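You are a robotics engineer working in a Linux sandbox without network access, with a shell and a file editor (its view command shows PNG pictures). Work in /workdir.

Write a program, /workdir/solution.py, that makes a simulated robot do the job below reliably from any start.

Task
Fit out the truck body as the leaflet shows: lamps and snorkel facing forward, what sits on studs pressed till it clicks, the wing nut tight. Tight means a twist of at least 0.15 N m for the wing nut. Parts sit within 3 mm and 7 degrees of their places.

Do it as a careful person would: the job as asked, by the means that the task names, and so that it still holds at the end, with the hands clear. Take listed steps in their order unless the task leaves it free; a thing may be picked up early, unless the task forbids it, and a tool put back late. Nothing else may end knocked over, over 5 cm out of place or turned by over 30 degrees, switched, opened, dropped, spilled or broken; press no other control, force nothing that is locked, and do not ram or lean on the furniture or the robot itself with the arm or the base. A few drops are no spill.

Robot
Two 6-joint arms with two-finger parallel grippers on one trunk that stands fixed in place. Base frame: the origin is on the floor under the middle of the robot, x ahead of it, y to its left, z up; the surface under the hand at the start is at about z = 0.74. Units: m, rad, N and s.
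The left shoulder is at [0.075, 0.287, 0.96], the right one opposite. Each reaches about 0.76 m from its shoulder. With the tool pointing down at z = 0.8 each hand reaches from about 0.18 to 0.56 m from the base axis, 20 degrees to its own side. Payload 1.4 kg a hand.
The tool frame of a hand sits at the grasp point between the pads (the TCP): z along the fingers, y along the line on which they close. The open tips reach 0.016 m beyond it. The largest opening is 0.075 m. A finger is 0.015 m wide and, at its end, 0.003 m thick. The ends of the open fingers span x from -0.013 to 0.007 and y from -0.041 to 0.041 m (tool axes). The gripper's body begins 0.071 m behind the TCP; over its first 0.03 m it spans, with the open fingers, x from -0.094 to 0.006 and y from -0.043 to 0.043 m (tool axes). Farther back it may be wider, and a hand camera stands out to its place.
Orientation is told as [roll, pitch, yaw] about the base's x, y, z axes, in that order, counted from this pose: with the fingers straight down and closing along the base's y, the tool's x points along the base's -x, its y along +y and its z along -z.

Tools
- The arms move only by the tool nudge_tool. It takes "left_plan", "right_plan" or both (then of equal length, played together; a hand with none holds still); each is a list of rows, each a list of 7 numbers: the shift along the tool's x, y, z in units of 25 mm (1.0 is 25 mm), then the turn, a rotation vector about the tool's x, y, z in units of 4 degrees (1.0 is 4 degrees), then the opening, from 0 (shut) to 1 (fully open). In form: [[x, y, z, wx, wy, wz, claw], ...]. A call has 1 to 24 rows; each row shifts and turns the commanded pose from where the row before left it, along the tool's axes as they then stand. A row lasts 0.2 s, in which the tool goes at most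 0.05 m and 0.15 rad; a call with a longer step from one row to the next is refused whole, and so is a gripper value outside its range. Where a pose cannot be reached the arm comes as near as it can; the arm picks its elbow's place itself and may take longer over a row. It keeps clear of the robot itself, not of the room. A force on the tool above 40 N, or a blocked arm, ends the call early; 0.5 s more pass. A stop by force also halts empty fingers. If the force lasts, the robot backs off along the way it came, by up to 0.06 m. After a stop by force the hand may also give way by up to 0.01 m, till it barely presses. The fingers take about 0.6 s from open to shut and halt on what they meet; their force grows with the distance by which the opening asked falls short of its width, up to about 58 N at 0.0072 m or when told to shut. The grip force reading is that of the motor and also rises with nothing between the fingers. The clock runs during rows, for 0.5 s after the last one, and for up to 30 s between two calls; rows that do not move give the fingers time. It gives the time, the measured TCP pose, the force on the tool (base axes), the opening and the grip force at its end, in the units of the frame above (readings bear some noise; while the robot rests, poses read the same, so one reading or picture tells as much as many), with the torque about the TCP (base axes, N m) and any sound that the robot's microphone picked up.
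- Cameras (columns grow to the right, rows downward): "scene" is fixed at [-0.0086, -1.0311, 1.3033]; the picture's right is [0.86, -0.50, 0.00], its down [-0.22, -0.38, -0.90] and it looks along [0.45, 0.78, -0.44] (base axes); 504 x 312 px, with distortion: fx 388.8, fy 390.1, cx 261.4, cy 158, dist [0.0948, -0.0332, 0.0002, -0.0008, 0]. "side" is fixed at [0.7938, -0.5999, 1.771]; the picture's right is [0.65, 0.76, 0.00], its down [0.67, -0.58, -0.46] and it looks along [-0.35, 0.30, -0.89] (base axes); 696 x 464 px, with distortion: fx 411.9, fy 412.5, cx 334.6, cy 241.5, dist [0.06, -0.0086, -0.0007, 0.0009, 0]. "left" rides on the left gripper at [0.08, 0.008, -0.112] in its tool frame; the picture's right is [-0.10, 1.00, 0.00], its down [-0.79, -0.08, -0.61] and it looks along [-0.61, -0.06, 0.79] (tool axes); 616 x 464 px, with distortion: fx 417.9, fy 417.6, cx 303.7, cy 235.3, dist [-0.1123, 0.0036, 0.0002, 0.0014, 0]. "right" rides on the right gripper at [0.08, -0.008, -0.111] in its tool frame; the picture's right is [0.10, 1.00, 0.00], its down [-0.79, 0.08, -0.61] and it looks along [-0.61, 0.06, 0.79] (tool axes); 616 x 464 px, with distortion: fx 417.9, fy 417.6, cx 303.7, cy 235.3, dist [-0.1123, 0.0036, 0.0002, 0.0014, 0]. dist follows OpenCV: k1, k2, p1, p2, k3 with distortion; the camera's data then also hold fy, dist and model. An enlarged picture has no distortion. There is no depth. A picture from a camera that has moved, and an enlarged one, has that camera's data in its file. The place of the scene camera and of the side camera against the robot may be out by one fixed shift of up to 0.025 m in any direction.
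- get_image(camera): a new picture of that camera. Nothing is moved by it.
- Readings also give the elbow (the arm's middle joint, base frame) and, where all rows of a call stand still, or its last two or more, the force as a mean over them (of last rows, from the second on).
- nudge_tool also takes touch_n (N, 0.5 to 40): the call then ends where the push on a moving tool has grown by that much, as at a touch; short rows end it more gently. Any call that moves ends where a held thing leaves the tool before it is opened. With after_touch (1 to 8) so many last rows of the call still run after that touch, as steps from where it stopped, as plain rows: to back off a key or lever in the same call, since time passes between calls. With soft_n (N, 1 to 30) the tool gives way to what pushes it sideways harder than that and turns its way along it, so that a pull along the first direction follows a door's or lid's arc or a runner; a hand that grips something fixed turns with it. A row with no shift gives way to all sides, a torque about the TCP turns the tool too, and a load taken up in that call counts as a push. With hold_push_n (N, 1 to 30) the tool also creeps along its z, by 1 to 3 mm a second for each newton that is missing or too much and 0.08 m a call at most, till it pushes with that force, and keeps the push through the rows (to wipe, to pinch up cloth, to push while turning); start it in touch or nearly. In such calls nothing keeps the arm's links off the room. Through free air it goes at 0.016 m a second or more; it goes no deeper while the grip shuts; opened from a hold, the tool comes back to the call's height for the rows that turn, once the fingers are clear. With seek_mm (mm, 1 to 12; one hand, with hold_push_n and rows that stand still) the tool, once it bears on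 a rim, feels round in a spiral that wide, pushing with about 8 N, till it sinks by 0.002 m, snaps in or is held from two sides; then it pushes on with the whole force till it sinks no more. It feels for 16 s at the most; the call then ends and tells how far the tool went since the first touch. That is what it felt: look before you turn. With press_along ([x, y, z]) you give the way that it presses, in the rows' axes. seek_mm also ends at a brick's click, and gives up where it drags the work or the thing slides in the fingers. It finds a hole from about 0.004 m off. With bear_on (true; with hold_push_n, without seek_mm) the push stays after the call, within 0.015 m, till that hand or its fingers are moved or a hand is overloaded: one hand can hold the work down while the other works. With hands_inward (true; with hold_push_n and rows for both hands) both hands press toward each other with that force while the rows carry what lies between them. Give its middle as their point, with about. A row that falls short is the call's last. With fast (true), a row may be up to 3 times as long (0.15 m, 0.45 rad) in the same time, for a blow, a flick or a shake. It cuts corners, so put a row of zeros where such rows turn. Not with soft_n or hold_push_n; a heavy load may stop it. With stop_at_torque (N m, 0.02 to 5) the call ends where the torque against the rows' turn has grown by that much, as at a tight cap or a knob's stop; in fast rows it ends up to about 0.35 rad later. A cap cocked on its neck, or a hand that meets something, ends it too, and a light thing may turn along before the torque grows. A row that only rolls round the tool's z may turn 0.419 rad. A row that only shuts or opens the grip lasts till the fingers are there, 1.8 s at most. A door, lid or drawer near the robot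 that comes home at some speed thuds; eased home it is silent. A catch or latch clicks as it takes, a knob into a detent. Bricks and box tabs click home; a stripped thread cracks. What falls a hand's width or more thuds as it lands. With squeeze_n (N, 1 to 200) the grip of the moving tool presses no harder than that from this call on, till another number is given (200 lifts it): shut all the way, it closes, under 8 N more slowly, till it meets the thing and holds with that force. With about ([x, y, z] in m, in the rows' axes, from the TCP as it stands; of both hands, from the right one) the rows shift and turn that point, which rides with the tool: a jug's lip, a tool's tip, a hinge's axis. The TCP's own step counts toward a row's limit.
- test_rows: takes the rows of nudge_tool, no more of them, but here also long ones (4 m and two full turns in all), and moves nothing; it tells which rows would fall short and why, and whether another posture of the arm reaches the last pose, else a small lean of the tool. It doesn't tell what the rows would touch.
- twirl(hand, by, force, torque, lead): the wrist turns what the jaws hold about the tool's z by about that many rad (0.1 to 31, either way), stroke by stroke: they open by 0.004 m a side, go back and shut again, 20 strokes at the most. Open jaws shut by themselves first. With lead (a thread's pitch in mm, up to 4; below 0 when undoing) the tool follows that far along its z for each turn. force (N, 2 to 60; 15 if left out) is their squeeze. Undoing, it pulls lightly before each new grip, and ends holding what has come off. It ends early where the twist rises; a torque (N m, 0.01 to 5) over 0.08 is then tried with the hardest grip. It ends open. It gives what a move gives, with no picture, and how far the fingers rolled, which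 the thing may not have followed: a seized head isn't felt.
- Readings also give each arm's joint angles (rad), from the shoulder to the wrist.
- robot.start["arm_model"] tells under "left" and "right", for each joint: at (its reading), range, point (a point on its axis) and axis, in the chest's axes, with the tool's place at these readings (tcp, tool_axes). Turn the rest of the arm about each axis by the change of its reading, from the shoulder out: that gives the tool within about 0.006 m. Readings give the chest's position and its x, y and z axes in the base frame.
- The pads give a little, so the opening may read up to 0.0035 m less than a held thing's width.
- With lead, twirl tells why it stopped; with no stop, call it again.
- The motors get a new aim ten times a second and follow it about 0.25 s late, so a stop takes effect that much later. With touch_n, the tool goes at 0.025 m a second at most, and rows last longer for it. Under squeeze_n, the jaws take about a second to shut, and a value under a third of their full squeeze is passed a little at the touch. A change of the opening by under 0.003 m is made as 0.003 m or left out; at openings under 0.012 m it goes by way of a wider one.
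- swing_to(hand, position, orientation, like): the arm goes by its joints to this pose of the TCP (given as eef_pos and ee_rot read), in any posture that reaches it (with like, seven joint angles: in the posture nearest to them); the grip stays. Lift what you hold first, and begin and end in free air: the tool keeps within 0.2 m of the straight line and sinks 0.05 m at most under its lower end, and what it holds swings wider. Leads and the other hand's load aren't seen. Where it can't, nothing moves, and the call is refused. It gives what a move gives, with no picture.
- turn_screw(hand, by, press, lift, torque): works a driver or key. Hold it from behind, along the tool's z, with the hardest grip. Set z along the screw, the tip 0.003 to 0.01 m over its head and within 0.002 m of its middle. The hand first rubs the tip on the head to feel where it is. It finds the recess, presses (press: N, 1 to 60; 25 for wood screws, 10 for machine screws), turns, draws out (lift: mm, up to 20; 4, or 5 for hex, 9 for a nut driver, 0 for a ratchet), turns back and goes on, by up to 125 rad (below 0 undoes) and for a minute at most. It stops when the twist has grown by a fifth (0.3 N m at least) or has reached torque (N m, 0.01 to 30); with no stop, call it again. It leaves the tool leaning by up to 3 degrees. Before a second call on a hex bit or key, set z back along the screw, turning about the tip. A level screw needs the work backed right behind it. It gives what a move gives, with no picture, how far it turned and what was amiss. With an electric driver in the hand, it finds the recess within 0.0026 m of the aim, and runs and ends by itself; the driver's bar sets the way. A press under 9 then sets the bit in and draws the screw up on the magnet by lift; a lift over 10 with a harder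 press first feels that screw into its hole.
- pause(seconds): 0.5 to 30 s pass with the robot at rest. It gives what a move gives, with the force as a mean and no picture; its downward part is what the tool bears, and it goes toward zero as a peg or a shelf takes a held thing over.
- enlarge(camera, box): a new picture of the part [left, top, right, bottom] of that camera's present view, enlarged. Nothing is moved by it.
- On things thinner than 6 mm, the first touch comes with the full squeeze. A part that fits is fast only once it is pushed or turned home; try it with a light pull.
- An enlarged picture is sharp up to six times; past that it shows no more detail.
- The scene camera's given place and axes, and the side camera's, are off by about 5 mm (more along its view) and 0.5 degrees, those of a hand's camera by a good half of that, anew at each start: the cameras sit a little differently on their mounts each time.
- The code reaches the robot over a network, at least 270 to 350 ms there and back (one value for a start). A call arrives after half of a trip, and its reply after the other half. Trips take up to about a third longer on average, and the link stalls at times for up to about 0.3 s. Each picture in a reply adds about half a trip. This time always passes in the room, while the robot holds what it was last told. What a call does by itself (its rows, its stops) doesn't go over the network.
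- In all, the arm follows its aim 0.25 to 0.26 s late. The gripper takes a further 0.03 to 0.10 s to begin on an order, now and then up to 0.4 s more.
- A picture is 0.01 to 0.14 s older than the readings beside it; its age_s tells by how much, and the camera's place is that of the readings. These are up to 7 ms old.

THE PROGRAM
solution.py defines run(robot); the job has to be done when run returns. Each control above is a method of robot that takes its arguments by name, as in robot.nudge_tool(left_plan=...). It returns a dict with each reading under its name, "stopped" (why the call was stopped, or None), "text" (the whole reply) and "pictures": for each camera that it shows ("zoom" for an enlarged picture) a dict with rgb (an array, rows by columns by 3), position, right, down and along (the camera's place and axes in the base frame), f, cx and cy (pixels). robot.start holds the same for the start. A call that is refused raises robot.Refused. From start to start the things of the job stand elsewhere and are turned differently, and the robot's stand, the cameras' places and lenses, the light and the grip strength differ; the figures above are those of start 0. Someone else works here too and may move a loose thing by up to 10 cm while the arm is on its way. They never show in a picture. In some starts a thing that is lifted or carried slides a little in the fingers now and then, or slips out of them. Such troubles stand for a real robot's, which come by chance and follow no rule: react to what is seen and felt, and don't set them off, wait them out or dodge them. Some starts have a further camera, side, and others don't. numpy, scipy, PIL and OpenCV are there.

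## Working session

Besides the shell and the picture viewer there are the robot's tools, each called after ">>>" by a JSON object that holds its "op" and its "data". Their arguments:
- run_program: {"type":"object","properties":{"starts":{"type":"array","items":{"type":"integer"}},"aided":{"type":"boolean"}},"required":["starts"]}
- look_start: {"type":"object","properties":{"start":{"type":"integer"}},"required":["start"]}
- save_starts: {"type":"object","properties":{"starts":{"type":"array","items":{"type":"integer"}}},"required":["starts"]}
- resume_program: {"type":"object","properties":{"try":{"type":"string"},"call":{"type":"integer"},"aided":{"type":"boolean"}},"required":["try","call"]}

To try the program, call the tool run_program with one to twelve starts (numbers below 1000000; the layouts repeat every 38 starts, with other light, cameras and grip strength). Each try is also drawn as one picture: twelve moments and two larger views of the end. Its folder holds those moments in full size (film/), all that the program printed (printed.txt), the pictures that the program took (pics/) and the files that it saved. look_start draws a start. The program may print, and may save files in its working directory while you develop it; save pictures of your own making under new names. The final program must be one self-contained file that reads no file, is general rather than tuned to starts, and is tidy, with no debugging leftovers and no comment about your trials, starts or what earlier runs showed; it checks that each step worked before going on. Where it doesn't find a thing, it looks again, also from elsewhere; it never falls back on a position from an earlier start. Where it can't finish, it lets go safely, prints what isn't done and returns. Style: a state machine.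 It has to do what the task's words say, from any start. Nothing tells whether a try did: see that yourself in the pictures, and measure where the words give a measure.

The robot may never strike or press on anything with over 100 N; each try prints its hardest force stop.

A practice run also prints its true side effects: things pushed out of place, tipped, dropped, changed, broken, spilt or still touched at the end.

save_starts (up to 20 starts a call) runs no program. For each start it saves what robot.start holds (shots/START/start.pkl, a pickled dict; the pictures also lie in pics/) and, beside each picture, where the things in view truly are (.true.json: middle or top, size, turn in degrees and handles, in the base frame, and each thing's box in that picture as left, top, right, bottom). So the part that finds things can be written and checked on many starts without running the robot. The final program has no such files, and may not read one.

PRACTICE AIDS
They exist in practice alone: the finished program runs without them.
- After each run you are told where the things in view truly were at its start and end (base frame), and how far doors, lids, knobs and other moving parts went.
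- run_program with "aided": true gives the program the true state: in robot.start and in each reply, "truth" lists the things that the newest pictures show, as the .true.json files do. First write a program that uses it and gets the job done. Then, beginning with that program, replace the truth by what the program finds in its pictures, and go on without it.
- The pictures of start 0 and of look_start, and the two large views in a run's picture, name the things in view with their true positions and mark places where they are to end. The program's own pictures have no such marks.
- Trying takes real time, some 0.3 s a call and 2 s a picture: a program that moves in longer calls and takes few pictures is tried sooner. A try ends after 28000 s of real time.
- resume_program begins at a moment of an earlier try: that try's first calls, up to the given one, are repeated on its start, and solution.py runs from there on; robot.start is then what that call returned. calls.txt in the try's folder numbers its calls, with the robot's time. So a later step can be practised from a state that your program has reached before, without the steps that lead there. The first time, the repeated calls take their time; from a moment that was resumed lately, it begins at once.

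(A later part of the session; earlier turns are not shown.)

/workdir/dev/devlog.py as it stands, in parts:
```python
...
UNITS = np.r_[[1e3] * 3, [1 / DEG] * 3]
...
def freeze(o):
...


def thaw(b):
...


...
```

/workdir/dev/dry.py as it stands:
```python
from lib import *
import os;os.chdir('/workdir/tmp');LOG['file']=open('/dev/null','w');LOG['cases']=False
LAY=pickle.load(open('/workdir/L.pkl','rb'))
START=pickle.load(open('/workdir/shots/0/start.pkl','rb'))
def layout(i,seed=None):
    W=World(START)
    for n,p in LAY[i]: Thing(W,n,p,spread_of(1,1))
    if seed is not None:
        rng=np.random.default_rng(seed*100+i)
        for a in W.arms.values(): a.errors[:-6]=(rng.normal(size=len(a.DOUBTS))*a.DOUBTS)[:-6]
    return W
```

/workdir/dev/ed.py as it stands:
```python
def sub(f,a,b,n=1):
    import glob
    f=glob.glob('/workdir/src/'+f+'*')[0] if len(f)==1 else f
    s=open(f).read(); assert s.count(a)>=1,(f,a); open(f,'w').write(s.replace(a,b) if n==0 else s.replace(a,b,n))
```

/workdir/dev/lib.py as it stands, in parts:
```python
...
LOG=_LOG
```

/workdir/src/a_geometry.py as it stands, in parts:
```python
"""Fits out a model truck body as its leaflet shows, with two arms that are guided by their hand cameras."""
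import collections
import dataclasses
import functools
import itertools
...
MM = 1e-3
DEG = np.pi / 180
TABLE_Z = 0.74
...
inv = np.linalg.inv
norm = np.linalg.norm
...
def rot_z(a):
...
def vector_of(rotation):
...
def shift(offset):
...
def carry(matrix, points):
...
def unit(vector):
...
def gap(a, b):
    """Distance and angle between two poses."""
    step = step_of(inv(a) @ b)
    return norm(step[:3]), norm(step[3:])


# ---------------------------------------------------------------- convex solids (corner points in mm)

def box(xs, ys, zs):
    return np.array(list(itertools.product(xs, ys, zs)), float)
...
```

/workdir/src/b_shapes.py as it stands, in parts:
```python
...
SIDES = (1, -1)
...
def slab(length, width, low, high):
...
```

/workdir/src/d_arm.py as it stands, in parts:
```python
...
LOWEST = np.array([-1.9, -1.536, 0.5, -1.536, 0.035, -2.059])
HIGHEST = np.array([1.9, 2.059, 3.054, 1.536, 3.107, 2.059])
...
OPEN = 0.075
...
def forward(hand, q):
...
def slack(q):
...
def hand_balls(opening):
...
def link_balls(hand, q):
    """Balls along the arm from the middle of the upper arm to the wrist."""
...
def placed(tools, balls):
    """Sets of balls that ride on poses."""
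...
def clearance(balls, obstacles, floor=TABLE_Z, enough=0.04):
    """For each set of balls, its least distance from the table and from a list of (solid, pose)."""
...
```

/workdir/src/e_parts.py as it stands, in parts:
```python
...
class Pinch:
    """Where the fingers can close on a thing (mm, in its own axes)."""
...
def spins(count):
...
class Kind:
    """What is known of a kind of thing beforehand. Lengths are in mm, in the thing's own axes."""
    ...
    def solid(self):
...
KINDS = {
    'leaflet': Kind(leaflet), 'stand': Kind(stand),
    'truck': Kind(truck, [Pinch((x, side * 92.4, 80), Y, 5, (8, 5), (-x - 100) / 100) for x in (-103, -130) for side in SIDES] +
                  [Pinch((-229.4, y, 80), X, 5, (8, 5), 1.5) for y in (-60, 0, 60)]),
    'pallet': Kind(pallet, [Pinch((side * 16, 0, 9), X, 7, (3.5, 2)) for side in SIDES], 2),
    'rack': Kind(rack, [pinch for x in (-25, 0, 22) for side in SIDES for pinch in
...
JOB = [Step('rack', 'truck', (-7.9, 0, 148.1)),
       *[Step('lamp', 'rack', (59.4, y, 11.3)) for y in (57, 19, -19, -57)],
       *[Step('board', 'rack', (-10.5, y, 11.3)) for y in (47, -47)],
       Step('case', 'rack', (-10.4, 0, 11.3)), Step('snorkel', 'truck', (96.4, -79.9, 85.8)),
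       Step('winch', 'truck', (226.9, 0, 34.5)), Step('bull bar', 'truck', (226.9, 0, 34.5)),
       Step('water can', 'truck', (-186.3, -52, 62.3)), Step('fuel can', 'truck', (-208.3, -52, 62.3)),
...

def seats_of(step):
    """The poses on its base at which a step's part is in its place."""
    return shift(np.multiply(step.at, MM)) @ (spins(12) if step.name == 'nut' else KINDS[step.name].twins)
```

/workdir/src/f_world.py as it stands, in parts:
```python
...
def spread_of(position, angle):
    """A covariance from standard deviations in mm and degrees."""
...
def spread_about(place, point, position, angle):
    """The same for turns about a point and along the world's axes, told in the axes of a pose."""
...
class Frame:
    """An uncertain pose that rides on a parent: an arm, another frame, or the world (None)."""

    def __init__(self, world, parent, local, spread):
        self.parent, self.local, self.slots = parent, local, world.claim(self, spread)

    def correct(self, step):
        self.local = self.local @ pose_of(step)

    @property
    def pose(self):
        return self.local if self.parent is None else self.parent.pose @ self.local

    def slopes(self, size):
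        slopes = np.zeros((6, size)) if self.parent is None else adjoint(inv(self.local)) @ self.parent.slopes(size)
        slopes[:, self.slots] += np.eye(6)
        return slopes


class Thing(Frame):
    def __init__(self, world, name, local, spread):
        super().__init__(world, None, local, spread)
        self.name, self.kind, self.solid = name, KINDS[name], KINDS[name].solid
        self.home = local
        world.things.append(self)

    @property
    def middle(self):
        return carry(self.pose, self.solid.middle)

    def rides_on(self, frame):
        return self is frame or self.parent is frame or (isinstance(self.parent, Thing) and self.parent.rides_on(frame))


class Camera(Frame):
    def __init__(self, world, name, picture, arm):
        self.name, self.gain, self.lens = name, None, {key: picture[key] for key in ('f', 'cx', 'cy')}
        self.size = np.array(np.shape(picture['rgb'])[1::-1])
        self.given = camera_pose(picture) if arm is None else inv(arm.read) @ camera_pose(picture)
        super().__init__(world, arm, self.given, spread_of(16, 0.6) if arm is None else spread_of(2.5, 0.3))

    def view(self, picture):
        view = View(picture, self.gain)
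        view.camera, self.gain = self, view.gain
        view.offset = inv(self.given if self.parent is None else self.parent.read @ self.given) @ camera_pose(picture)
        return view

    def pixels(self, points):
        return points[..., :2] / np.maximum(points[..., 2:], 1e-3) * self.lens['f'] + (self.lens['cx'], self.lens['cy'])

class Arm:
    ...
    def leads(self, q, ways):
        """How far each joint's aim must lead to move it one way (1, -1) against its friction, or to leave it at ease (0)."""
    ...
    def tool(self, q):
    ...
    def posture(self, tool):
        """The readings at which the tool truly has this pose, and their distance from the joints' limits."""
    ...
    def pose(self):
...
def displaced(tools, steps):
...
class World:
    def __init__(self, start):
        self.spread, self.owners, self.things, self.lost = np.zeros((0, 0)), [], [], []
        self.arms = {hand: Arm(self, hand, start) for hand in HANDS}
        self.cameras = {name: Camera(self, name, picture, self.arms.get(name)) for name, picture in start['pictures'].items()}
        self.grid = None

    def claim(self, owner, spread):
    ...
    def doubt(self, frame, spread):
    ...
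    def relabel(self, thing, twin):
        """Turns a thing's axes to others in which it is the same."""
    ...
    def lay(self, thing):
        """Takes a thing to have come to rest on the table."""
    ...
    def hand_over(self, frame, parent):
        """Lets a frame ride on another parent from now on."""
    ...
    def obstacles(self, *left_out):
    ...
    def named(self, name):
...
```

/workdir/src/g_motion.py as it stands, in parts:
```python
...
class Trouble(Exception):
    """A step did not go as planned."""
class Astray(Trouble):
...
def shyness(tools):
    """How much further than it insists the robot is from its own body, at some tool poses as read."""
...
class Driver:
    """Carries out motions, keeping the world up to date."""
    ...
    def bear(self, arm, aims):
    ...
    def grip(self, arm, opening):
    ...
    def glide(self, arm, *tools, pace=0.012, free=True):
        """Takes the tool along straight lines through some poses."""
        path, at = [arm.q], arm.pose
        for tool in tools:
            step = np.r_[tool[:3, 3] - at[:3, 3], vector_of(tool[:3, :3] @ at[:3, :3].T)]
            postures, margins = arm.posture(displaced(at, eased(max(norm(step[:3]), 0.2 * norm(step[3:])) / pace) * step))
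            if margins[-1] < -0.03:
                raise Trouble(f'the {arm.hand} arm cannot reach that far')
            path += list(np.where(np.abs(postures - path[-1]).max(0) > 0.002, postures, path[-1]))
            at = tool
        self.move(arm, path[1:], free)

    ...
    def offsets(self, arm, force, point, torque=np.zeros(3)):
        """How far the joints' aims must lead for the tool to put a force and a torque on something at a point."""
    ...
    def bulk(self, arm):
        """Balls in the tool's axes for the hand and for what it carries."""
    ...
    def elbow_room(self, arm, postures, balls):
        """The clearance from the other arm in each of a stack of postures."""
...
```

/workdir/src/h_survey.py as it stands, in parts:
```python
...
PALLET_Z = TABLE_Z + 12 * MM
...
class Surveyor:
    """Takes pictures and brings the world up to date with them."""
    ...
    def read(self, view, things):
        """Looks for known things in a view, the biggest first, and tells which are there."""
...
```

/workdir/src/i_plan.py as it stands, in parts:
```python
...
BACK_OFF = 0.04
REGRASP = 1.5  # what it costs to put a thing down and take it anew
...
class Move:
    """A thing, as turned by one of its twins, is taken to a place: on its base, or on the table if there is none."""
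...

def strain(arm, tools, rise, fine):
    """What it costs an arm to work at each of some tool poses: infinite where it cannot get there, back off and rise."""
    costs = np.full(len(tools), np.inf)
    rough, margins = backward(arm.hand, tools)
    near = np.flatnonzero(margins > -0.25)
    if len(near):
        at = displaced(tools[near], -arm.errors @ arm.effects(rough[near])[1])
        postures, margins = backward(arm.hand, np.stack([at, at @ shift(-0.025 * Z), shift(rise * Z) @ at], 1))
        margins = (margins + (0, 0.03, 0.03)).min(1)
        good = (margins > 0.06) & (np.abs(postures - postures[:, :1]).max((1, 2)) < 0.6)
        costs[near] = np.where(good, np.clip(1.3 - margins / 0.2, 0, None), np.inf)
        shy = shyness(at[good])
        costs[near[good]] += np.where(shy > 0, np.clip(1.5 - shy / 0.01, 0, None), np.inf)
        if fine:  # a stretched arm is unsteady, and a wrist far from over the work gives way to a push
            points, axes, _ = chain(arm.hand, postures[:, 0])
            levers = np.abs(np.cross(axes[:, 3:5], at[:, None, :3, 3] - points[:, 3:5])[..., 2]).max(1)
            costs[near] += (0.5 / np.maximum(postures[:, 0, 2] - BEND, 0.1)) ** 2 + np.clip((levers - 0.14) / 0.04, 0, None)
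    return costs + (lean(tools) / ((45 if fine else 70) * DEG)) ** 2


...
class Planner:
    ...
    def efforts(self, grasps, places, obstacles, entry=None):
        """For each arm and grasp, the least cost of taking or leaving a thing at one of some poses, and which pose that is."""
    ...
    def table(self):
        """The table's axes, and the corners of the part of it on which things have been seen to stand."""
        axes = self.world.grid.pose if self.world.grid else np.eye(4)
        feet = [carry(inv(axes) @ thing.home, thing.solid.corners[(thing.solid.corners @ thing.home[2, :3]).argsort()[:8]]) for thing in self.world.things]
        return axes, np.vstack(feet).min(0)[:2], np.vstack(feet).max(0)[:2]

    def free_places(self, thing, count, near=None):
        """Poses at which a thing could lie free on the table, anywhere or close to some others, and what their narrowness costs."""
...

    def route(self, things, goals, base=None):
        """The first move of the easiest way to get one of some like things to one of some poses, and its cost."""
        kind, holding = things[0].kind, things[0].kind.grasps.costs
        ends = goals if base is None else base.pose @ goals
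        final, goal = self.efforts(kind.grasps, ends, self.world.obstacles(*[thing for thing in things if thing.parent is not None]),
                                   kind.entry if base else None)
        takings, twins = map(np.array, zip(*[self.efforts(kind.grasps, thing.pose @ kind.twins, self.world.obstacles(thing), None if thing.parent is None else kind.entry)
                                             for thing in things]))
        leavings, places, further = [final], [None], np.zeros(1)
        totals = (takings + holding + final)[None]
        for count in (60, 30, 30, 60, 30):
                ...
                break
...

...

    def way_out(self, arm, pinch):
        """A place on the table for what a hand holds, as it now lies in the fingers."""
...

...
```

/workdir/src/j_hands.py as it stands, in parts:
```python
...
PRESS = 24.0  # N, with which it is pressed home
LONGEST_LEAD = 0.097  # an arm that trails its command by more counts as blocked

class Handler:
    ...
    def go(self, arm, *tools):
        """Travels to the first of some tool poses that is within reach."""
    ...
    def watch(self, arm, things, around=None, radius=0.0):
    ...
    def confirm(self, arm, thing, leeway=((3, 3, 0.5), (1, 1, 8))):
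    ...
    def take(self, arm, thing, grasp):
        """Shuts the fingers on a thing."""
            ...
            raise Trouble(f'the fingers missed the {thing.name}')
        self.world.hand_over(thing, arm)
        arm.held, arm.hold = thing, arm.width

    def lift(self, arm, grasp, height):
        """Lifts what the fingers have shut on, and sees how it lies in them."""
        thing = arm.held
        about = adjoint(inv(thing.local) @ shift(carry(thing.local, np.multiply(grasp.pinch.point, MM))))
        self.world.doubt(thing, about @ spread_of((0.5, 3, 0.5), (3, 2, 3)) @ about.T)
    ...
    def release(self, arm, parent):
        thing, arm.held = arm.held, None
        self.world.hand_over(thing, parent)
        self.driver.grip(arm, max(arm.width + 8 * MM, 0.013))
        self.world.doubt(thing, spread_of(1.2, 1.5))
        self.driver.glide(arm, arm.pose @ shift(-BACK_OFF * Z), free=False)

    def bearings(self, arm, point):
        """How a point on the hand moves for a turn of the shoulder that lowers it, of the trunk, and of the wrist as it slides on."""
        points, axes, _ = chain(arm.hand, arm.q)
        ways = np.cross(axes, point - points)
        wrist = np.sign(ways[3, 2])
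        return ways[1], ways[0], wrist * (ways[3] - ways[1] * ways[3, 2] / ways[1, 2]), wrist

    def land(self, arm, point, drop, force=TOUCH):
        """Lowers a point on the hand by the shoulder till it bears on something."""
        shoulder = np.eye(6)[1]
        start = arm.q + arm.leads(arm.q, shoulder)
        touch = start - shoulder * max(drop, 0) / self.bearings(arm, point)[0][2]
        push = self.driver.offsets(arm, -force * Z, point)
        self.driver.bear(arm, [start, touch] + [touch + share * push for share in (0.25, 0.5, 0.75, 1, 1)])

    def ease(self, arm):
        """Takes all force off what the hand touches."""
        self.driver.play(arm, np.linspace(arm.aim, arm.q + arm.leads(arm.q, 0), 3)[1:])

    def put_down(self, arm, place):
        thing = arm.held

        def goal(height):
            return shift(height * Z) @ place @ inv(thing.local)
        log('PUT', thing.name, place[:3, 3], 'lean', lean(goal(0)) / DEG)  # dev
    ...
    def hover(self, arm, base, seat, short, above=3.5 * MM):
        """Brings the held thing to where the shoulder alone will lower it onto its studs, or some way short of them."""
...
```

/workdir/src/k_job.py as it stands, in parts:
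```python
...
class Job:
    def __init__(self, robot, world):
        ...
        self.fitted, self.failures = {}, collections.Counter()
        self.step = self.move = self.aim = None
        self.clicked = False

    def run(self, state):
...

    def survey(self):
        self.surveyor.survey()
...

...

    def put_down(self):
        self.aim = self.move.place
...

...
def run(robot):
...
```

```bash
cd /workdir; export OMP_NUM_THREADS=1; python - <<'E'
exec(open('dev/ed.py').read())
# ---- parts
sub('e',"""    'leaflet': Kind(leaflet), 'stand': Kind(stand),
    'truck': Kind(truck, [Pinch((x, side * 92.4, 80), Y, 5, (8, 5), (-x - 100) / 100) for x in (-103, -130) for side in SIDES] +
                  [Pinch((-229.4, y, 80), X, 5, (8, 5), 1.5) for y in (-60, 0, 60)]),""",
"""    'leaflet': Kind(leaflet), 'stand': Kind(stand), 'berth': Kind(lambda: [(slab(486, 194, 0, 150), 'tan', 'none')]),
    'truck': Kind(truck, [Pinch((x, side * 92.4, 80), Y, 5, (13, 10, 7), (-x - 100) / 50) for x in (-105, -125) for side in SIDES] +
                  [Pinch((-228.9, y, 80), X, 5, (13, 10), 4) for y in (-60, 0, 60)]),""")
sub('e',"""def seats_of(step):
    \"\"\"The poses on its base at which a step's part is in its place.\"\"\"
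    return shift(np.multiply(step.at, MM)) @ (spins(12) if step.name == 'nut' else KINDS[step.name].twins)""",
"""def seats_of(step):
    \"\"\"The poses on its base at which a step's part is in its place.\"\"\"
    return shift(np.multiply(step.at, MM)) @ (spins(12) if step.name == 'nut' else KINDS[step.name].twins)


def seats_on_truck(step):
    return (seats_of(JOB[0]) if step.base == 'rack' else np.eye(4)) @ seats_of(step)""")
sub('f',"        self.grid = None\n","        self.grid, self.under_hands = None, [arm.read[:3, 3] for arm in self.arms.values()]\n")
s=open('src/i_plan.py').read()
a,b=s.index("    def route(self"),s.index("    def way_out")
s=s[:a]+'''    def route(self, things, final, direct=True):
        """The first move of the easiest way for one of some like things to a goal that costs each arm and grasp so much.

        The move has no place if it goes straight there."""
        kind, holding = things[0].kind, things[0].kind.grasps.costs
        takings, twins = map(np.array, zip(*[self.efforts(kind.grasps, thing.pose @ kind.twins, self.world.obstacles(thing), None if thing.parent is None else kind.entry)
                                             for thing in things]))
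        leavings, places, further = [final], [None], np.zeros(1)
        totals = (takings + holding + final)[None] + (0 if direct else np.inf)
        for count in (60, 30, 30, 60, 30):
            if totals.min() < REGRASP + final.min() + 1 or not np.isfinite(final.min() + takings.min()):
                break
            best = np.argsort(totals.min((1, 2, 3))[1:])[:5] + 1
            best = [places[k] for k in best if np.isfinite(totals[k].min())]
            for place, narrow in zip(*self.free_places(things[0], count, np.array(best) if count < 60 and best else None)):
                leavings.append(self.efforts(kind.grasps, place[None], self.world.obstacles(things[0]) + self.reserved[-1:])[0] + narrow / 4)
                places.append(place)
            hops = np.array([(leaving + holding + np.array(leavings)).min((1, 2)) for leaving in leavings]) + REGRASP
            further = dijkstra(hops, indices=0)
            totals = takings + holding + (np.array(leavings) + further[:, None, None])[:, None]
            totals[0] += 0 if direct else np.inf
        where, which, arm, grasp = np.unravel_index(totals.argmin(), totals.shape)
        log('PLAN', things[0].name, 'direct', totals[0].min(), 'best', totals.min(), 'further', further[where], 'take', takings.min(), 'final', final.min(), len(places))  # dev
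        if not np.isfinite(totals.min()):
            raise Trouble(f'no way to move the {things[0].name} was found')
        return Move(things[which], kind.twins[twins[which, arm, grasp]], self.arms[arm], kind.grasps[grasp], places[where])

    def bring(self, things, goals, base=None):
        """The next move that takes one of some like things to one of some poses on a base, or on the table."""
        kind, riders = things[0].kind, [thing for thing in things if thing.parent is not None or base is None]
        final, goal = self.efforts(kind.grasps, goals if base is None else base.pose @ goals, self.world.obstacles(*riders), base and kind.entry)
        move = self.route(things, final)
        if move.place is None:
            move.place, move.base = goals[goal[self.arms.index(move.arm), kind.grasps.index(move.grasp)]], base
        return move

    def aside(self, thing, berth):
        """A move that takes a thing off the reserved part of the table, to where it is handy later on."""
        steps = [step for step in JOB if step.name == thing.name]
        ends = berth @ seats_on_truck(steps[0]) if steps else thing.home[None]
        around = [(KINDS['truck'].solid, berth)] * len(steps[:1]) + self.world.obstacles()[-1:]
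        return self.route([thing], self.efforts(thing.kind.grasps, ends, around, thing.kind.entry)[0].clip(None, 3), False)

    # -------- the truck's place

    def lane(self, truck, berth):
        """The space that the truck crosses on its way to a pose."""
        return [(KINDS['berth'].solid, place) for place in slide(truck.pose, berth, 0.03)]

    def in_lane(self, truck, berth):
        """The loose things that the truck would come close to, the topmost first."""
        lane, loose = self.lane(truck, berth), [thing for thing in self.world.things if thing.parent is None and thing is not truck]
        found = [thing for thing in loose if clearance(placed(thing.pose, thing.solid.balls), lane, 0) < (0.002 if thing.name == 'leaflet' else 0.012)]
        return [thing for thing in loose if thing not in found and any(one.name == 'pallet' and lies_on(thing, one) for one in found)] + \\
            sorted(found, key=lambda thing: thing.name == 'pallet')

    def blockers(self, truck, berth):
        """What is in the truck's way to a pose, or would be hemmed in by it there."""
        def ease(thing, place):
            return self.efforts(thing.kind.grasps, thing.pose @ thing.kind.twins, [(truck.solid, place)] + self.world.obstacles()[-1:])[0].min()
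        found = self.in_lane(truck, berth)
        parts = [thing for thing in self.world.things if thing.parent is None and thing not in found and any(step.name == thing.name for step in JOB)]
        return found + [thing for thing in parts if ease(thing, berth) > ease(thing, truck.pose) + REGRASP]

    def berth(self, truck):
        """A pose for the truck in which the hands reach all of it, judged by the boards, which cannot be held aslant."""
        def cost(place):
            reach = sum(self.efforts(KINDS['board'].grasps, place @ seats_on_truck(step), self.world.obstacles()[-1:], 0)[0].min()
                        for step in JOB if step.name == 'board')
            if place is here:
                return 2 * reach - REGRASP
            return 2 * reach + sum({'leaflet': 99, 'pallet': 1.5}.get(thing.name, 0.5) for thing in self.in_lane(truck, place)) + 3 * gap(here, place)[0]
        here, heading = truck.pose, heading_of(truck.pose)
        turned = rot_z(np.sign(heading) * np.clip(abs(heading), 85 * DEG, 95 * DEG))
        return min([here] + [pose(turned, (x, y, TABLE_Z)) for x in (0.42, 0.44, 0.46) for y in np.arange(-0.2, 0.11, 0.04)], key=cost)

    def tow(self, truck, berth):
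        """A move that slides the truck to a pose, or as far toward it as one hold allows."""
        grasps, places = truck.kind.grasps, np.array(slide(truck.pose, berth, 0.03))
        costs = [self.efforts(grasps, place[None], [(solid, place @ inv(truck.pose) @ at) for solid, at in self.world.obstacles()[:-1]
                                                    if gap(at, truck.pose)[0] < 0.3 and at[2, 3] > TABLE_Z + 0.03] + self.world.obstacles()[-1:])[0] for place in places]
        costs = np.maximum.accumulate(np.maximum(costs, self.efforts(grasps, truck.pose[None], self.world.obstacles(truck))[0])) + grasps.costs
        costs[:-1] += 3 + np.arange(len(places) - 1)[::-1, None, None] / 10
        log('PLAN tow', costs.min((1, 2)))  # dev
        if not np.isfinite(costs.min()):
            raise Trouble('no hold on the truck was found')
        far, arm, grasp = np.unravel_index(costs.argmin(), costs.shape)
        return Move(truck, np.eye(4), self.arms[arm], grasps[grasp], places[far])

'''+s[b:]
s=s.replace('''def strain(arm''','''def heading_of(place):
    return np.arctan2(place[1, 0], place[0, 0])


def slide(start, end, pitch):
    """Poses about so far apart that lead from one pose on the table to another."""
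    step = np.r_[end[:3, 3] - start[:3, 3], vector_of(end[:3, :3] @ start[:3, :3].T)]
    count = 1 + int((norm(step[:3]) + 0.2 * norm(step[3:])) / pitch)
    return displaced(start, np.arange(1, count + 1)[:, None] / count * step)


def lies_on(thing, pallet):
    return clearance(placed(shift(-0.008 * Z) @ thing.pose, thing.solid.balls), [(pallet.solid, pallet.pose)], 0) < 0.004 and thing.middle[2] > PALLET_Z


def strain(arm''')
s=s.replace("return axes, np.vstack(feet).min(0)[:2], np.vstack(feet).max(0)[:2]","feet = np.vstack(feet + [carry(inv(axes), self.world.under_hands)])\n        return axes, feet.min(0)[:2], feet.max(0)[:2]")
open('src/i_plan.py','w').write(s)
# ---- hands
sub('j',"""        self.world.hand_over(thing, arm)
        arm.held, arm.hold = thing, arm.width

    def lift(self, arm, grasp, height):
        \"\"\"Lifts what the fingers have shut on, and sees how it lies in them.\"\"\"
        thing = arm.held
""","""        arm.hold = arm.width

    def lift(self, arm, thing, grasp, height):
        \"\"\"Lifts what the fingers have shut on, and sees how it lies in them.\"\"\"
        self.world.hand_over(thing, arm)
        arm.held = thing
""")
sub('j',"""        self.world.hand_over(thing, parent)
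        self.driver.grip(arm, max(arm.width + 8 * MM, 0.013))
        self.world.doubt(thing, spread_of(1.2, 1.5))
        self.driver.glide(arm, arm.pose @ shift(-BACK_OFF * Z), free=False)
""","""        self.world.hand_over(thing, parent)
        self.world.doubt(thing, spread_of(1.2, 1.5))
        self.back_off(arm)

    def back_off(self, arm):
        self.driver.grip(arm, max(arm.width + 8 * MM, 0.013))
        self.driver.glide(arm, arm.pose @ shift(-BACK_OFF * Z), free=False)

    def tow(self, arm, truck, goal):
        \"\"\"Slides the truck to a pose by the wall that the fingers have shut on.\"\"\"
        hold, lead = inv(truck.pose) @ arm.pose, np.zeros(6)
        way = unit(goal[:3, 3] - truck.pose[:3, 3])
        for place in list(slide(truck.pose, goal, 0.015)) + [goal] * 2:
            q, before = arm.posture(displaced(place, lead) @ hold)[0], arm.pose
            aim = q + arm.leads(q, np.sign(q - arm.q)) + self.driver.offsets(arm, TOW * way, truck.pose[:3, 3])
            self.driver.bear(arm, np.linspace(arm.aim, aim, 6)[1:])
            turn = heading_of(arm.pose @ inv(before))
            truck.local = shift((arm.pose - before)[:3, 3] * (1, 1, 0) + before[:3, 3]) @ pose(rot_z(turn)) @ shift(-before[:3, 3]) @ truck.local
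            self.world.doubt(truck, spread_about(truck.pose, arm.pose[:3, 3], (2, 2, 0.2), (0.2, 0.2, 1.5)))
            if arm.emptied or self.watch(arm, [truck]).get(truck) is False:
                raise Astray(truck)
            miss = np.r_[(place - truck.pose)[:2, 3], 0, 0, 0, heading_of(place @ inv(truck.pose))]
            lead = (lead + 0.5 * miss).clip(-LONGEST_TOW, LONGEST_TOW)
            log('  tow', miss * UNITS, lead * UNITS, arm.force, truly(truck))  # dev
        self.ease(arm)
        self.back_off(arm)
        self.world.lay(truck)
        self.confirm(arm, truck)
""")
sub('j',"LONGEST_LEAD =","TOW = 7.5     # N, with which the truck slides\nLONGEST_TOW = np.array([0.025, 0.025, 0, 0, 0, 0.12])  # how much further the hand may aim when the truck lags\nLONGEST_LEAD =")
sub('g',"""            if margins[-1] < -0.03:
                raise Trouble(f'the {arm.hand} arm cannot reach that far')
""","""            if margins[-1] < -0.03 and free:
                raise Trouble(f'the {arm.hand} arm cannot reach that far')
            postures = postures[:max(1, (margins > -0.03).sum())].clip(LOWEST, HIGHEST)
""")
# ---- job
sub('k',"self.step = self.move = self.aim = None","self.step = self.move = self.aim = self.berth = None")
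s=open('src/k_job.py').read()
a,b=s.index("    def survey(self)"),s.index("    def put_down")
s=s[:a]+'''    @property
    def truck(self):
        if not self.world.named('truck'):
            raise Trouble('the truck was not found')
        return self.world.named('truck')[0]

    def survey(self):
        self.surveyor.survey()
        return self.choose

    def choose(self):
        keep(self)  # dev
        left = [step for step in JOB if step not in self.fitted and self.failures[step] < 3]
        if not left:
            return self.tidy
        self.step = 'berth'
        if self.berth is None:
            self.berth = self.planner.berth(self.truck)
            log('BERTH', self.truck.pose[:2, 3], self.berth[:2, 3], [thing.name for thing in self.planner.blockers(self.truck, self.berth)])  # dev
        if apart(self.truck.pose, self.berth, 0.025, 6 * DEG) and self.failures[self.step] < 5:
            return self.clear
        self.step, self.planner.reserved = left[0], []
        things = [thing for thing in self.world.named(self.step.name) if thing not in self.fitted.values()]
        if not things:
            raise Trouble(f'no {self.step.name} was found')
        self.move = self.planner.bring(things, seats_of(self.step), self.world.named(self.step.base)[0])
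        return self.fetch

    def clear(self):
        """Takes the next thing out of the truck's way, or else goes on to tow it."""
        self.planner.reserved = self.planner.lane(self.truck, self.berth)
        for thing in self.planner.blockers(self.truck, self.berth):
            with contextlib.suppress(Trouble):
                self.move = self.planner.aside(thing, self.berth)
                return self.fetch
        return self.tow

    def tow(self):
        self.move = move = self.planner.tow(self.truck, self.berth)
        self.aim = move.thing.pose
        self.hands.take(move.arm, move.thing, move.grasp)
        self.hands.tow(move.arm, move.thing, move.place)
        return self.choose

    def tidy(self):
        """Brings the truck, and then the pallet, back to where they stood."""
        self.step, self.berth, self.planner.reserved = 'tidy', shift(-0.015 * X) @ self.truck.home, []
        if apart(self.truck.pose, self.truck.home, 0.038, 20 * DEG):
            return self.tow
        for pallet in self.world.named('pallet'):
            if all(apart(pallet.pose, home, 0.035, 20 * DEG) for home in pallet.home @ pallet.kind.twins):
                self.move = self.planner.bring([pallet], shift(-0.01 * X) @ pallet.home @ pallet.kind.twins)
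                return self.fetch
        return None

    def fetch(self):
        move = self.move
        rise = 0.02 + (move.thing.parent is not None) * move.thing.kind.entry * MM
        self.world.relabel(move.thing, move.twin)
        self.aim = move.thing.pose
        self.hands.take(move.arm, move.thing, move.grasp)
        self.hands.lift(move.arm, move.thing, move.grasp, rise)
        return self.put_down if move.base is None else self.fit

'''+s[b:]
open('src/k_job.py','w').write(s)
sub('a',"import collections\n","import collections\nimport contextlib\n")
sub('a',"""    return norm(step[:3]), norm(step[3:])
""","""    return norm(step[:3]), norm(step[3:])


def apart(a, b, distance, angle):
    return (np.array(gap(a, b)) > (distance, angle)).any()
""")
E
cat >> dev/dry.py <<'E'


# ---- a dry run: the real job with ideal motion and no pictures
EV=[]
def keep(job,tag=''): 
    if LOG['t']>9000: raise SystemExit
    job.last=freeze(job) if globals().get('FREEZE') else None
def truly(t): return ''
def _move(self,arm,postures,free=True):
    P=np.array(postures);W=self.world;job=self.job
    if len(P):
        if slack(P).min()<-0.035: log('LIMIT',arm.hand,slack(P).min());EV.append('limit')
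        P=P.clip(LOWEST,HIGHEST)
        balls=self.bulk(arm);n=len(hand_balls(0))
        obs=[t for t in W.things if not t.rides_on(arm)]
        for t in obs:
            own=job.move is not None and t is job.move.thing and arm.opening==0
            c=clearance(placed(arm.tool(P),balls[:n]),[(t.solid,t.pose)],0).min() if not own else 1
            c2=clearance(placed(arm.tool(P),balls[n:]),[(t.solid,t.pose)],0).min() if len(balls)>n and not getattr(self,'seating',0) else 1
            if c<-0.0008 or c2<-0.0025: log('HIT',arm.hand,t.name,c/MM,c2/MM);EV.append('hit:'+t.name)
        if shyness(forward(arm.hand,P)).min()<-0.004: log('SHY',shyness(forward(arm.hand,P)).min()/MM);EV.append('shy')
        if self.elbow_room(arm,P,balls).min()<-0.01: log('ARMS',self.elbow_room(arm,P,balls).min()/MM);EV.append('arms')
        arm.q=arm.aim=P[-1];arm.read=forward(arm.hand,arm.q);LOG['t']+=.2*len(P)+1.5
Driver.move=_move
Driver.anchor=lambda self,arm:None
def _play(self,arm,aims,**o): return True
Driver.play=_play
def _grip(self,arm,opening):
    arm.opening=min(opening,OPEN);arm.width=arm.opening if opening>0 else 0 if getattr(self,'poking',0) else self.job.move.grasp.width;LOG['t']+=1.5
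Driver.grip=_grip
def jump(driver,arm,tool):
    q,m=arm.posture(tool);driver.move(arm,[q])
def _settle(self,arm,goal,rows,within,tries=8): jump(self,arm,goal);LOG['t']+=4
Driver.settle=_settle
def _look(self,camera,things,around=None,radius=0): LOG['t']+=1;return {t:True for t in things}
Surveyor.look=_look
Surveyor.survey=lambda self:None
Surveyor.search=lambda self:None
World.fuse=lambda *a,**k:None
def _land(self,arm,point,drop,force=0): jump(self.driver,arm,shift(-drop*Z)@arm.pose)
Handler.land=_land
def _enter(self,arm,base,seat,attempt):
    self.hover(arm,base,seat,0);self.driver.seating=1;jump(self.driver,arm,base.pose@seat@inv(arm.held.local));self.driver.seating=0;return True
Handler.enter=_enter
Handler.press=lambda self,arm,point:True
def _poke(self,arm,thing,tool):
    self.driver.poking=1;self.driver.grip(arm,0);self.driver.poking=0
    self.go(arm,*[shift(h*Z)@thing.pose@tool for h in (.03,.02)]);self.driver.glide(arm,thing.pose@tool);self.driver.glide(arm,shift(.025*Z)@arm.pose,free=False);return True
Handler.poke=_poke
def _tow(self,arm,truck,goal):
    hold=inv(truck.pose)@arm.pose
    for p in slide(truck.pose,goal,.015):
        truck.local=p;jump(self.driver,arm,p@hold)
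        for t in self.world.things:
            if t.parent is None and t is not truck and clearance(placed(t.pose,t.solid.balls),[(truck.solid,p)],0)<0: EV.append('bulldoze:'+t.name)
    EV.append('tow');self.back_off(arm)
Handler.tow=_tow
_log=log
def log(*a):
    if a[0] in('TROUBLE',): EV.append(f'[{a[1]}: {a[2]}]')
    if a[0]=='PUT': EV.append('put:'+a[1])
    if a[0]=='PLAN' and len(a)>5: LOG['worst']=max(LOG.get('worst',(0,'')),(round(min(a[5]-a[7],99),1),a[1]))
    if a[0]=='BERTH': EV.append(f'{a[1]}->{a[2]}')
    _log(*a)
def dry(i,seed):
    EV.clear();LOG['t']=0;LOG['worst']=(0,'');LOG['file']=open(f'/workdir/tmp/dry{i}_{seed}.txt','w',buffering=1);t0=time.time()
    job=Job(types.SimpleNamespace(start={}),layout(i,seed));job.driver.job=job;job.driver.reply={'left_finger_force':0,'right_finger_force':0}
    try: job.run(job.survey)
    except SystemExit: pass
    ev=[f'{k}{"*"+str(n) if n>1 else ""}' for k,n in collections.Counter(e for e in EV if not e.startswith('put:')).items()]
    print(i,'OK ' if len(job.fitted)==17 and not sum(job.failures.values()) else 'BAD',len(job.fitted),f'{time.time()-t0:.0f}s t{LOG["t"]:.0f} puts',sum(e.startswith('put:') for e in EV),'P'*('put:pallet' in EV),LOG['worst'][1],LOG['worst'][0],' '.join(ev),flush=True)
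    return job
if __name__=='__main__':
    for a in sys.argv[2:]:
        for i in range(int(a.split('-')[0]),int(a.split('-')[-1])+1): dry(i,int(sys.argv[1]))
E
(timeout 560 python dev/dry.py 0 0-3 > tmp/d0.txt 2>&1 &  timeout 560 python dev/dry.py 0 4-6 20 > tmp/d1.txt 2>&1; wait); cat tmp/d0.txt tmp/d1.txt
```

```text
0 BAD 16 82s t1299 puts 0   0 tow*2
1 BAD 15 70s t1228 puts 0   0 
2 BAD 14 53s t1089 puts 0   0 
3 BAD 15 110s t1538 puts 0   0 tow*2
4 BAD 0 50s t444 puts 0   0 bulldoze:pallet*6 tow
5 OK  17 123s t1888 puts 0   0 
6 BAD 0 83s t474 puts 0   0 bulldoze:rack*12 bulldoze:bull bar*4 tow
20 OK  17 98s t2221 puts 0   0 tow*2
```

```bash
cd /workdir; export OMP_NUM_THREADS=1; sed -i "1s|.*|exec(open('/workdir/dev/lib.py').read())|" dev/dry.py; rm -f tmp/j0*.z; for i in 0 1 2 3 4 6; do echo == $i; grep -E "TROUBLE|BERTH|inf.*inf.*inf" tmp/dry${i}_0.txt | cut -c1-200 | uniq -f1 -c | head -12; done; grep -E "PLAN|BERTH" tmp/dry20_0.txt | cut -c1-130
```

```text
== 0
      1    0.0 BERTH [0.56 -0.13] [0.46 -0.20] ['lamp', 'lamp', 'bull bar']
      2  847.3 TROUBLE fetch no free way for the right arm
      1  898.7 PLAN winch direct inf best inf further 0.00 take inf final 0.14 1
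      1  898.7 TROUBLE choose no way to move the winch was found
      1  898.7 PLAN winch direct inf best inf further 0.00 take inf final 0.14 1
      1  898.7 TROUBLE choose no way to move the winch was found
      1  898.7 PLAN winch direct inf best inf further 0.00 take inf final 0.14 1
      1  898.7 TROUBLE choose no way to move the winch was found
== 1
      1    0.0 BERTH [0.47 -0.15] [0.47 -0.15] []
      1  359.1 PLAN lamp direct inf best inf further 0.00 take inf final 0.15 1
      1  359.1 TROUBLE choose no way to move the lamp was found
      1  359.1 PLAN lamp direct inf best inf further 0.00 take inf final 0.15 1
      1  359.1 TROUBLE choose no way to move the lamp was found
      1  359.1 PLAN lamp direct inf best inf further 0.00 take inf final 0.15 1
      1  359.1 TROUBLE choose no way to move the lamp was found
      1  648.7 TROUBLE fetch no free way for the right arm
      1 1019.2 PLAN cooler direct inf best inf further 0.00 take inf final 0.31 1
      1 1019.2 TROUBLE choose no way to move the cooler was found
      1 1019.2 PLAN cooler direct inf best inf further 0.00 take inf final 0.31 1
      1 1019.2 TROUBLE choose no way to move the cooler was found
== 2
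      1    0.0 BERTH [0.41 -0.04] [0.41 -0.04] []
      1  280.7 PLAN lamp direct inf best inf further 0.00 take inf final 0.17 1
      1  280.7 TROUBLE choose no way to move the lamp was found
      1  280.7 PLAN lamp direct inf best inf further 0.00 take inf final 0.17 1
      1  280.7 TROUBLE choose no way to move the lamp was found
      1  280.7 PLAN lamp direct inf best inf further 0.00 take inf final 0.17 1
      1  280.7 TROUBLE choose no way to move the lamp was found
      1  280.7 PLAN board direct inf best inf further 0.00 take inf final 0.92 1
      1  280.7 TROUBLE choose no way to move the board was found
      1  280.7 PLAN board direct inf best inf further 0.00 take inf final 0.92 1
      1  280.7 TROUBLE choose no way to move the board was found
      1  280.7 PLAN board direct inf best inf further 0.00 take inf final 0.92 1
== 3
      1    0.0 BERTH [0.52 -0.15] [0.46 -0.12] ['board', 'water can', 'lamp', 'lamp', 'board', 'pallet']
      1  165.8 TROUBLE put_down no free way for the right arm
      2  165.8 TROUBLE recover no free way for the right arm
      6 1052.0 TROUBLE fetch no free way for the right arm
== 4
      1    0.0 BERTH [0.57 -0.15] [0.42 -0.16] ['extinguisher', 'lamp', 'lamp', 'board', 'board', 'case', 'pallet']
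      1  444.3 TROUBLE put_down no free way for the right arm
      7  444.3 TROUBLE recover no free place for the rack was found
== 6
      1    0.0 BERTH [0.58 0.07] [0.44 -0.16] ['rack', 'lamp', 'lamp', 'lamp', 'lamp', 'case', 'snorkel', 'bull bar']
      1  461.5 TROUBLE fit no free way for the right arm
      3  463.8 TROUBLE recover no free place for the rack was found
      4  469.1 TROUBLE recover no free way for the right arm
   0.0 BERTH [0.64 -0.12] [0.42 -0.20] ['lamp', 'lamp', 'board', 'board', 'snorkel', 'winch', 'nut', 'pallet']
   0.0 PLAN lamp direct inf best 3.03 further 1.63 take 0.00 final 0.13 211
  70.3 PLAN lamp direct inf best 3.03 further 1.63 take 0.00 final 0.13 211
 134.7 PLAN board direct inf best 2.60 further 2.10 take 0.00 final 0.10 39
 193.5 PLAN board direct inf best 4.00 further 3.16 take 0.00 final 0.10 99
 251.1 PLAN snorkel direct inf best 3.68 further 1.82 take 0.00 final 0.31 168
 309.1 PLAN winch direct inf best 5.19 further 3.92 take 0.00 final 0.40 85
 376.0 PLAN nut direct inf best 5.81 further 5.14 take 0.00 final 0.08 192
 449.1 PLAN pallet direct inf best 4.78 further 4.64 take 0.00 final 0.16 2
 504.1 PLAN tow [4.08 3.98 3.88 3.78 3.68 3.58 3.48 3.38 3.28 0.28]
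 568.9 PLAN rack direct 0.59 best 0.59 further 0.00 take 0.10 final 0.09 1
 634.0 PLAN lamp direct 0.13 best 0.13 further 0.00 take 0.00 final 0.13 1
 691.5 PLAN lamp direct 0.22 best 0.22 further 0.00 take 0.00 final 0.18 1
 747.6 PLAN lamp direct inf best 5.36 further 4.96 take 0.00 final 0.25 211
 803.4 PLAN lamp direct inf best 3.18 further 1.78 take 0.00 final 0.25 211
 861.2 PLAN lamp direct 0.28 best 0.28 further 0.00 take 0.00 final 0.25 1
 914.1 PLAN lamp direct inf best 5.28 further 4.99 take 0.00 final 0.30 211
 973.7 PLAN lamp direct inf best 3.43 further 2.03 take 0.00 final 0.30 211
1030.9 PLAN lamp direct 0.52 best 0.52 further 0.00 take 0.00 final 0.30 1
1084.4 PLAN board direct 0.75 best 0.75 further 0.00 take 0.00 final 0.11 1
1143.2 PLAN board direct 1.95 best 1.95 further 0.00 take 0.00 final 0.18 1
1197.5 PLAN case direct 0.45 best 0.45 further 0.00 take 0.00 final 0.14 1
1250.8 PLAN snorkel direct 0.32 best 0.32 further 0.00 take 0.00 final 0.31 1
1304.7 PLAN winch direct 2.31 best 2.31 further 0.00 take 0.00 final 0.40 1
1360.8 PLAN bull bar direct inf best 5.27 further 2.05 take 0.01 final 0.25 211
1419.8 PLAN bull bar direct 0.55 best 0.55 further 0.00 take 0.00 final 0.25 1
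1482.0 PLAN water can direct inf best 1.69 further 1.66 take 0.00 final 0.13 61
1551.1 PLAN water can direct 0.13 best 0.13 further 0.00 take 0.00 final 0.13 1
1617.7 PLAN fuel can direct inf best 1.65 further 1.65 take 0.00 final 0.13 61
1672.3 PLAN fuel can direct 0.15 best 0.15 further 0.00 take 0.00 final 0.13 1
1739.1 PLAN cooler direct 1.11 best 1.11 further 0.00 take 0.00 final 0.12 1
1796.4 PLAN extinguisher direct 0.27 best 0.27 further 0.00 take 0.00 final 0.13 1
1852.5 PLAN tyre direct inf best 2.79 further 1.91 take 0.29 final 0.07 211
1911.7 PLAN tyre direct 0.37 best 0.37 further 0.00 take 0.00 final 0.07 1
1978.5 PLAN nut direct inf best 5.55 further 4.88 take 0.00 final 0.08 211
2035.7 PLAN nut direct 3.38 best 3.38 further 0.00 take 0.00 final 0.08 211
2104.9 PLAN tow [3.85 3.75 3.65 3.55 3.77 3.67 3.57 3.47 0.47]
2166.4 PLAN pallet direct 0.00 best 0.00 further 0.00 take 0.00 final 0.00 1
```

```bash
cd /workdir; export OMP_NUM_THREADS=1; python - <<'E'
exec(open('dev/ed.py').read())
sub('dev/dry.py',"def dry(i,seed):","""_route=Driver.route
def route2(self,arm,goal):
    r=_route(self,arm,goal)
    if r is None:
        LOG['nr']=LOG.get('nr',0)+1
        open(f'/workdir/tmp/nr_{LOG["id"]}_{LOG["nr"]}.z','wb').write(freeze((self.world,arm.hand,goal)))
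    return r
Driver.route=route2
def dry(i,seed):
    LOG['id']=f'{i}_{seed}';LOG['nr']=0""")
E
cat > dev/t22.py <<'E'
exec(open('/workdir/dev/dry.py').read().split("if __name__")[0])
for f in sorted(glob.glob('/workdir/tmp/nr_*.z')):
    W,h,goal=thaw(open(f,'rb').read());D=Driver(types.SimpleNamespace(start={}),W);arm=W.arms[h];balls=D.bulk(arm);obs=W.obstacles(arm)
    P=np.array([arm.q,goal]);t0=time.time();r=_route(D,arm,goal)
    print(f[13:],h,arm.held and arm.held.name,'FOUND' if r is not None else '',f'{time.time()-t0:.1f}s')
    if r is None:
      for q in P: print('   ',q,arm.tool(q)[:3,3],'hand',clearance(placed(arm.tool(q[None]),balls),obs)/MM,'links',clearance(link_balls(h,q[None]),obs[:-1])/MM,'shy',shyness(forward(h,q[None]))/MM,'other',D.elbow_room(arm,q[None],balls)/MM)
E
(timeout 560 python dev/dry.py 0 0-1 3 > tmp/d0.txt 2>&1 &  timeout 560 python dev/dry.py 0 4 6 2 > tmp/d1.txt 2>&1; wait); cat tmp/d0.txt tmp/d1.txt | cut -c1-300; rm -f tmp/nr_*_[3-9].z tmp/nr_*_1?.z; python dev/t22.py
```

```text
0 BAD 16 81s t1299 puts 5  winch 99 [ 0.56 -0.13]->[ 0.46 -0.2 ] tow*2 [fetch: no free way for the right arm]*2 [choose: no way to move the winch was found]*3
1 BAD 15 62s t1228 puts 7  lamp 99 [ 0.47 -0.15]->[ 0.47 -0.15] [choose: no way to move the lamp was found]*3 [fetch: no free way for the right arm] [choose: no way to move the cooler was found]*3
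3 BAD 15 112s t1538 puts 13 P lamp 4.0 [ 0.52 -0.15]->[ 0.46 -0.12] [put_down: no free way for the right arm] [recover: no free way for the right arm]*2 tow*2 [fetch: no free way for the right arm]*6
4 BAD 0 51s t444 puts 7  pallet 99 [ 0.57 -0.15]->[ 0.42 -0.16] bulldoze:pallet*6 tow [put_down: no free way for the right arm] [recover: no free place for the rack was found]*7
6 BAD 0 88s t474 puts 10  rack 99 [0.58 0.07]->[ 0.44 -0.16] bulldoze:rack*12 bulldoze:bull bar*4 tow [fit: no free way for the right arm] [recover: no free place for the rack was found]*3 [recover: no free way for the right arm]*4
2 BAD 14 50s t1089 puts 6  lamp 99 [ 0.41 -0.04]->[ 0.41 -0.04] [choose: no way to move the lamp was found]*3 [choose: no way to move the board was found]*6
nr_0_0_1.z right None  1.8s
    [-1.26  0.79  1.89  0.99  0.99  0.8 ] [ 0.25 -0.5   0.8 ] hand [14.54] links [40.] shy [32.88] other [605.15]
    [-0.66  0.39  2.1   0.7   1.62 -0.02] [ 0.27 -0.47  0.81] hand [8.84] links [40.] shy [40.] other [525.81]
nr_0_0_2.z right None  2.3s
    [-1.26  0.79  1.89  0.99  0.99  0.8 ] [ 0.25 -0.5   0.8 ] hand [14.54] links [40.] shy [32.88] other [605.15]
    [-0.51  0.47  2.02  0.8   1.7  -0.64] [ 0.28 -0.47  0.81] hand [5.82] links [40.] shy [40.] other [524.28]
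nr_1_0_1.z right None  2.5s
    [-1.14  1.27  0.91  1.35  0.87  1.07] [ 0.35 -0.65  0.8 ] hand [14.46] links [40.] shy [40.] other [644.72]
    [-0.74  0.73  1.55  0.65  1.59  0.02] [ 0.37 -0.61  0.81] hand [8.84] links [40.] shy [40.] other [569.64]
nr_3_0_1.z right lamp  1.7s
    [ 0.07  0.31  2.34 -0.07  1.68  0.21] [ 0.39 -0.28  0.78] hand [10.6] links [40.] shy [40.] other [323.71]
    [-0.66  1.02  0.98  0.78  1.14 -0.87] [ 0.5 -0.6  0.8] hand [40.] links [40.] shy [40.] other [434.27]
nr_3_0_2.z right lamp  1.2s
    [ 0.07  0.31  2.34 -0.07  1.68  0.21] [ 0.39 -0.28  0.78] hand [10.6] links [40.] shy [40.] other [466.26]
    [-0.66  1.02  0.98  0.78  1.14 -0.87] [ 0.5 -0.6  0.8] hand [40.] links [40.] shy [40.] other [588.19]
nr_4_0_1.z right rack  1.7s
    [-0.4   1.1   1.08  0.3   1.93  0.49] [ 0.62 -0.57  0.79] hand [20.] links [40.] shy [40.] other [563.09]
    [-0.25  1.2   0.76  0.75  0.88 -0.82] [ 0.66 -0.37  0.81] hand [-7.67] links [40.] shy [40.] other [547.78]
nr_6_0_1.z right rack  1.4s
    [ 0.12  1.23  0.66  1.18  1.49 -0.38] [ 0.56 -0.26  0.79] hand [1.37] links [28.4] shy [40.] other [138.37]
    [ 0.5   0.3   1.54  1.28  1.42 -0.97] [ 0.36 -0.16  0.97] hand [30.98] links [40.] shy [40.] other [43.96]
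nr_6_0_2.z left None  1.2s
    [-1.    0.95  1.56  1.28  1.05  0.51] [0.3  0.12 0.8 ] hand [13.15] links [33.3] shy [20.36] other [119.54]
    [ 0.9  -0.2   1.6   1.2   1.57  0.  ] [0.24 0.53 1.1 ] hand [40.] links [40.] shy [40.] other [492.37]
```

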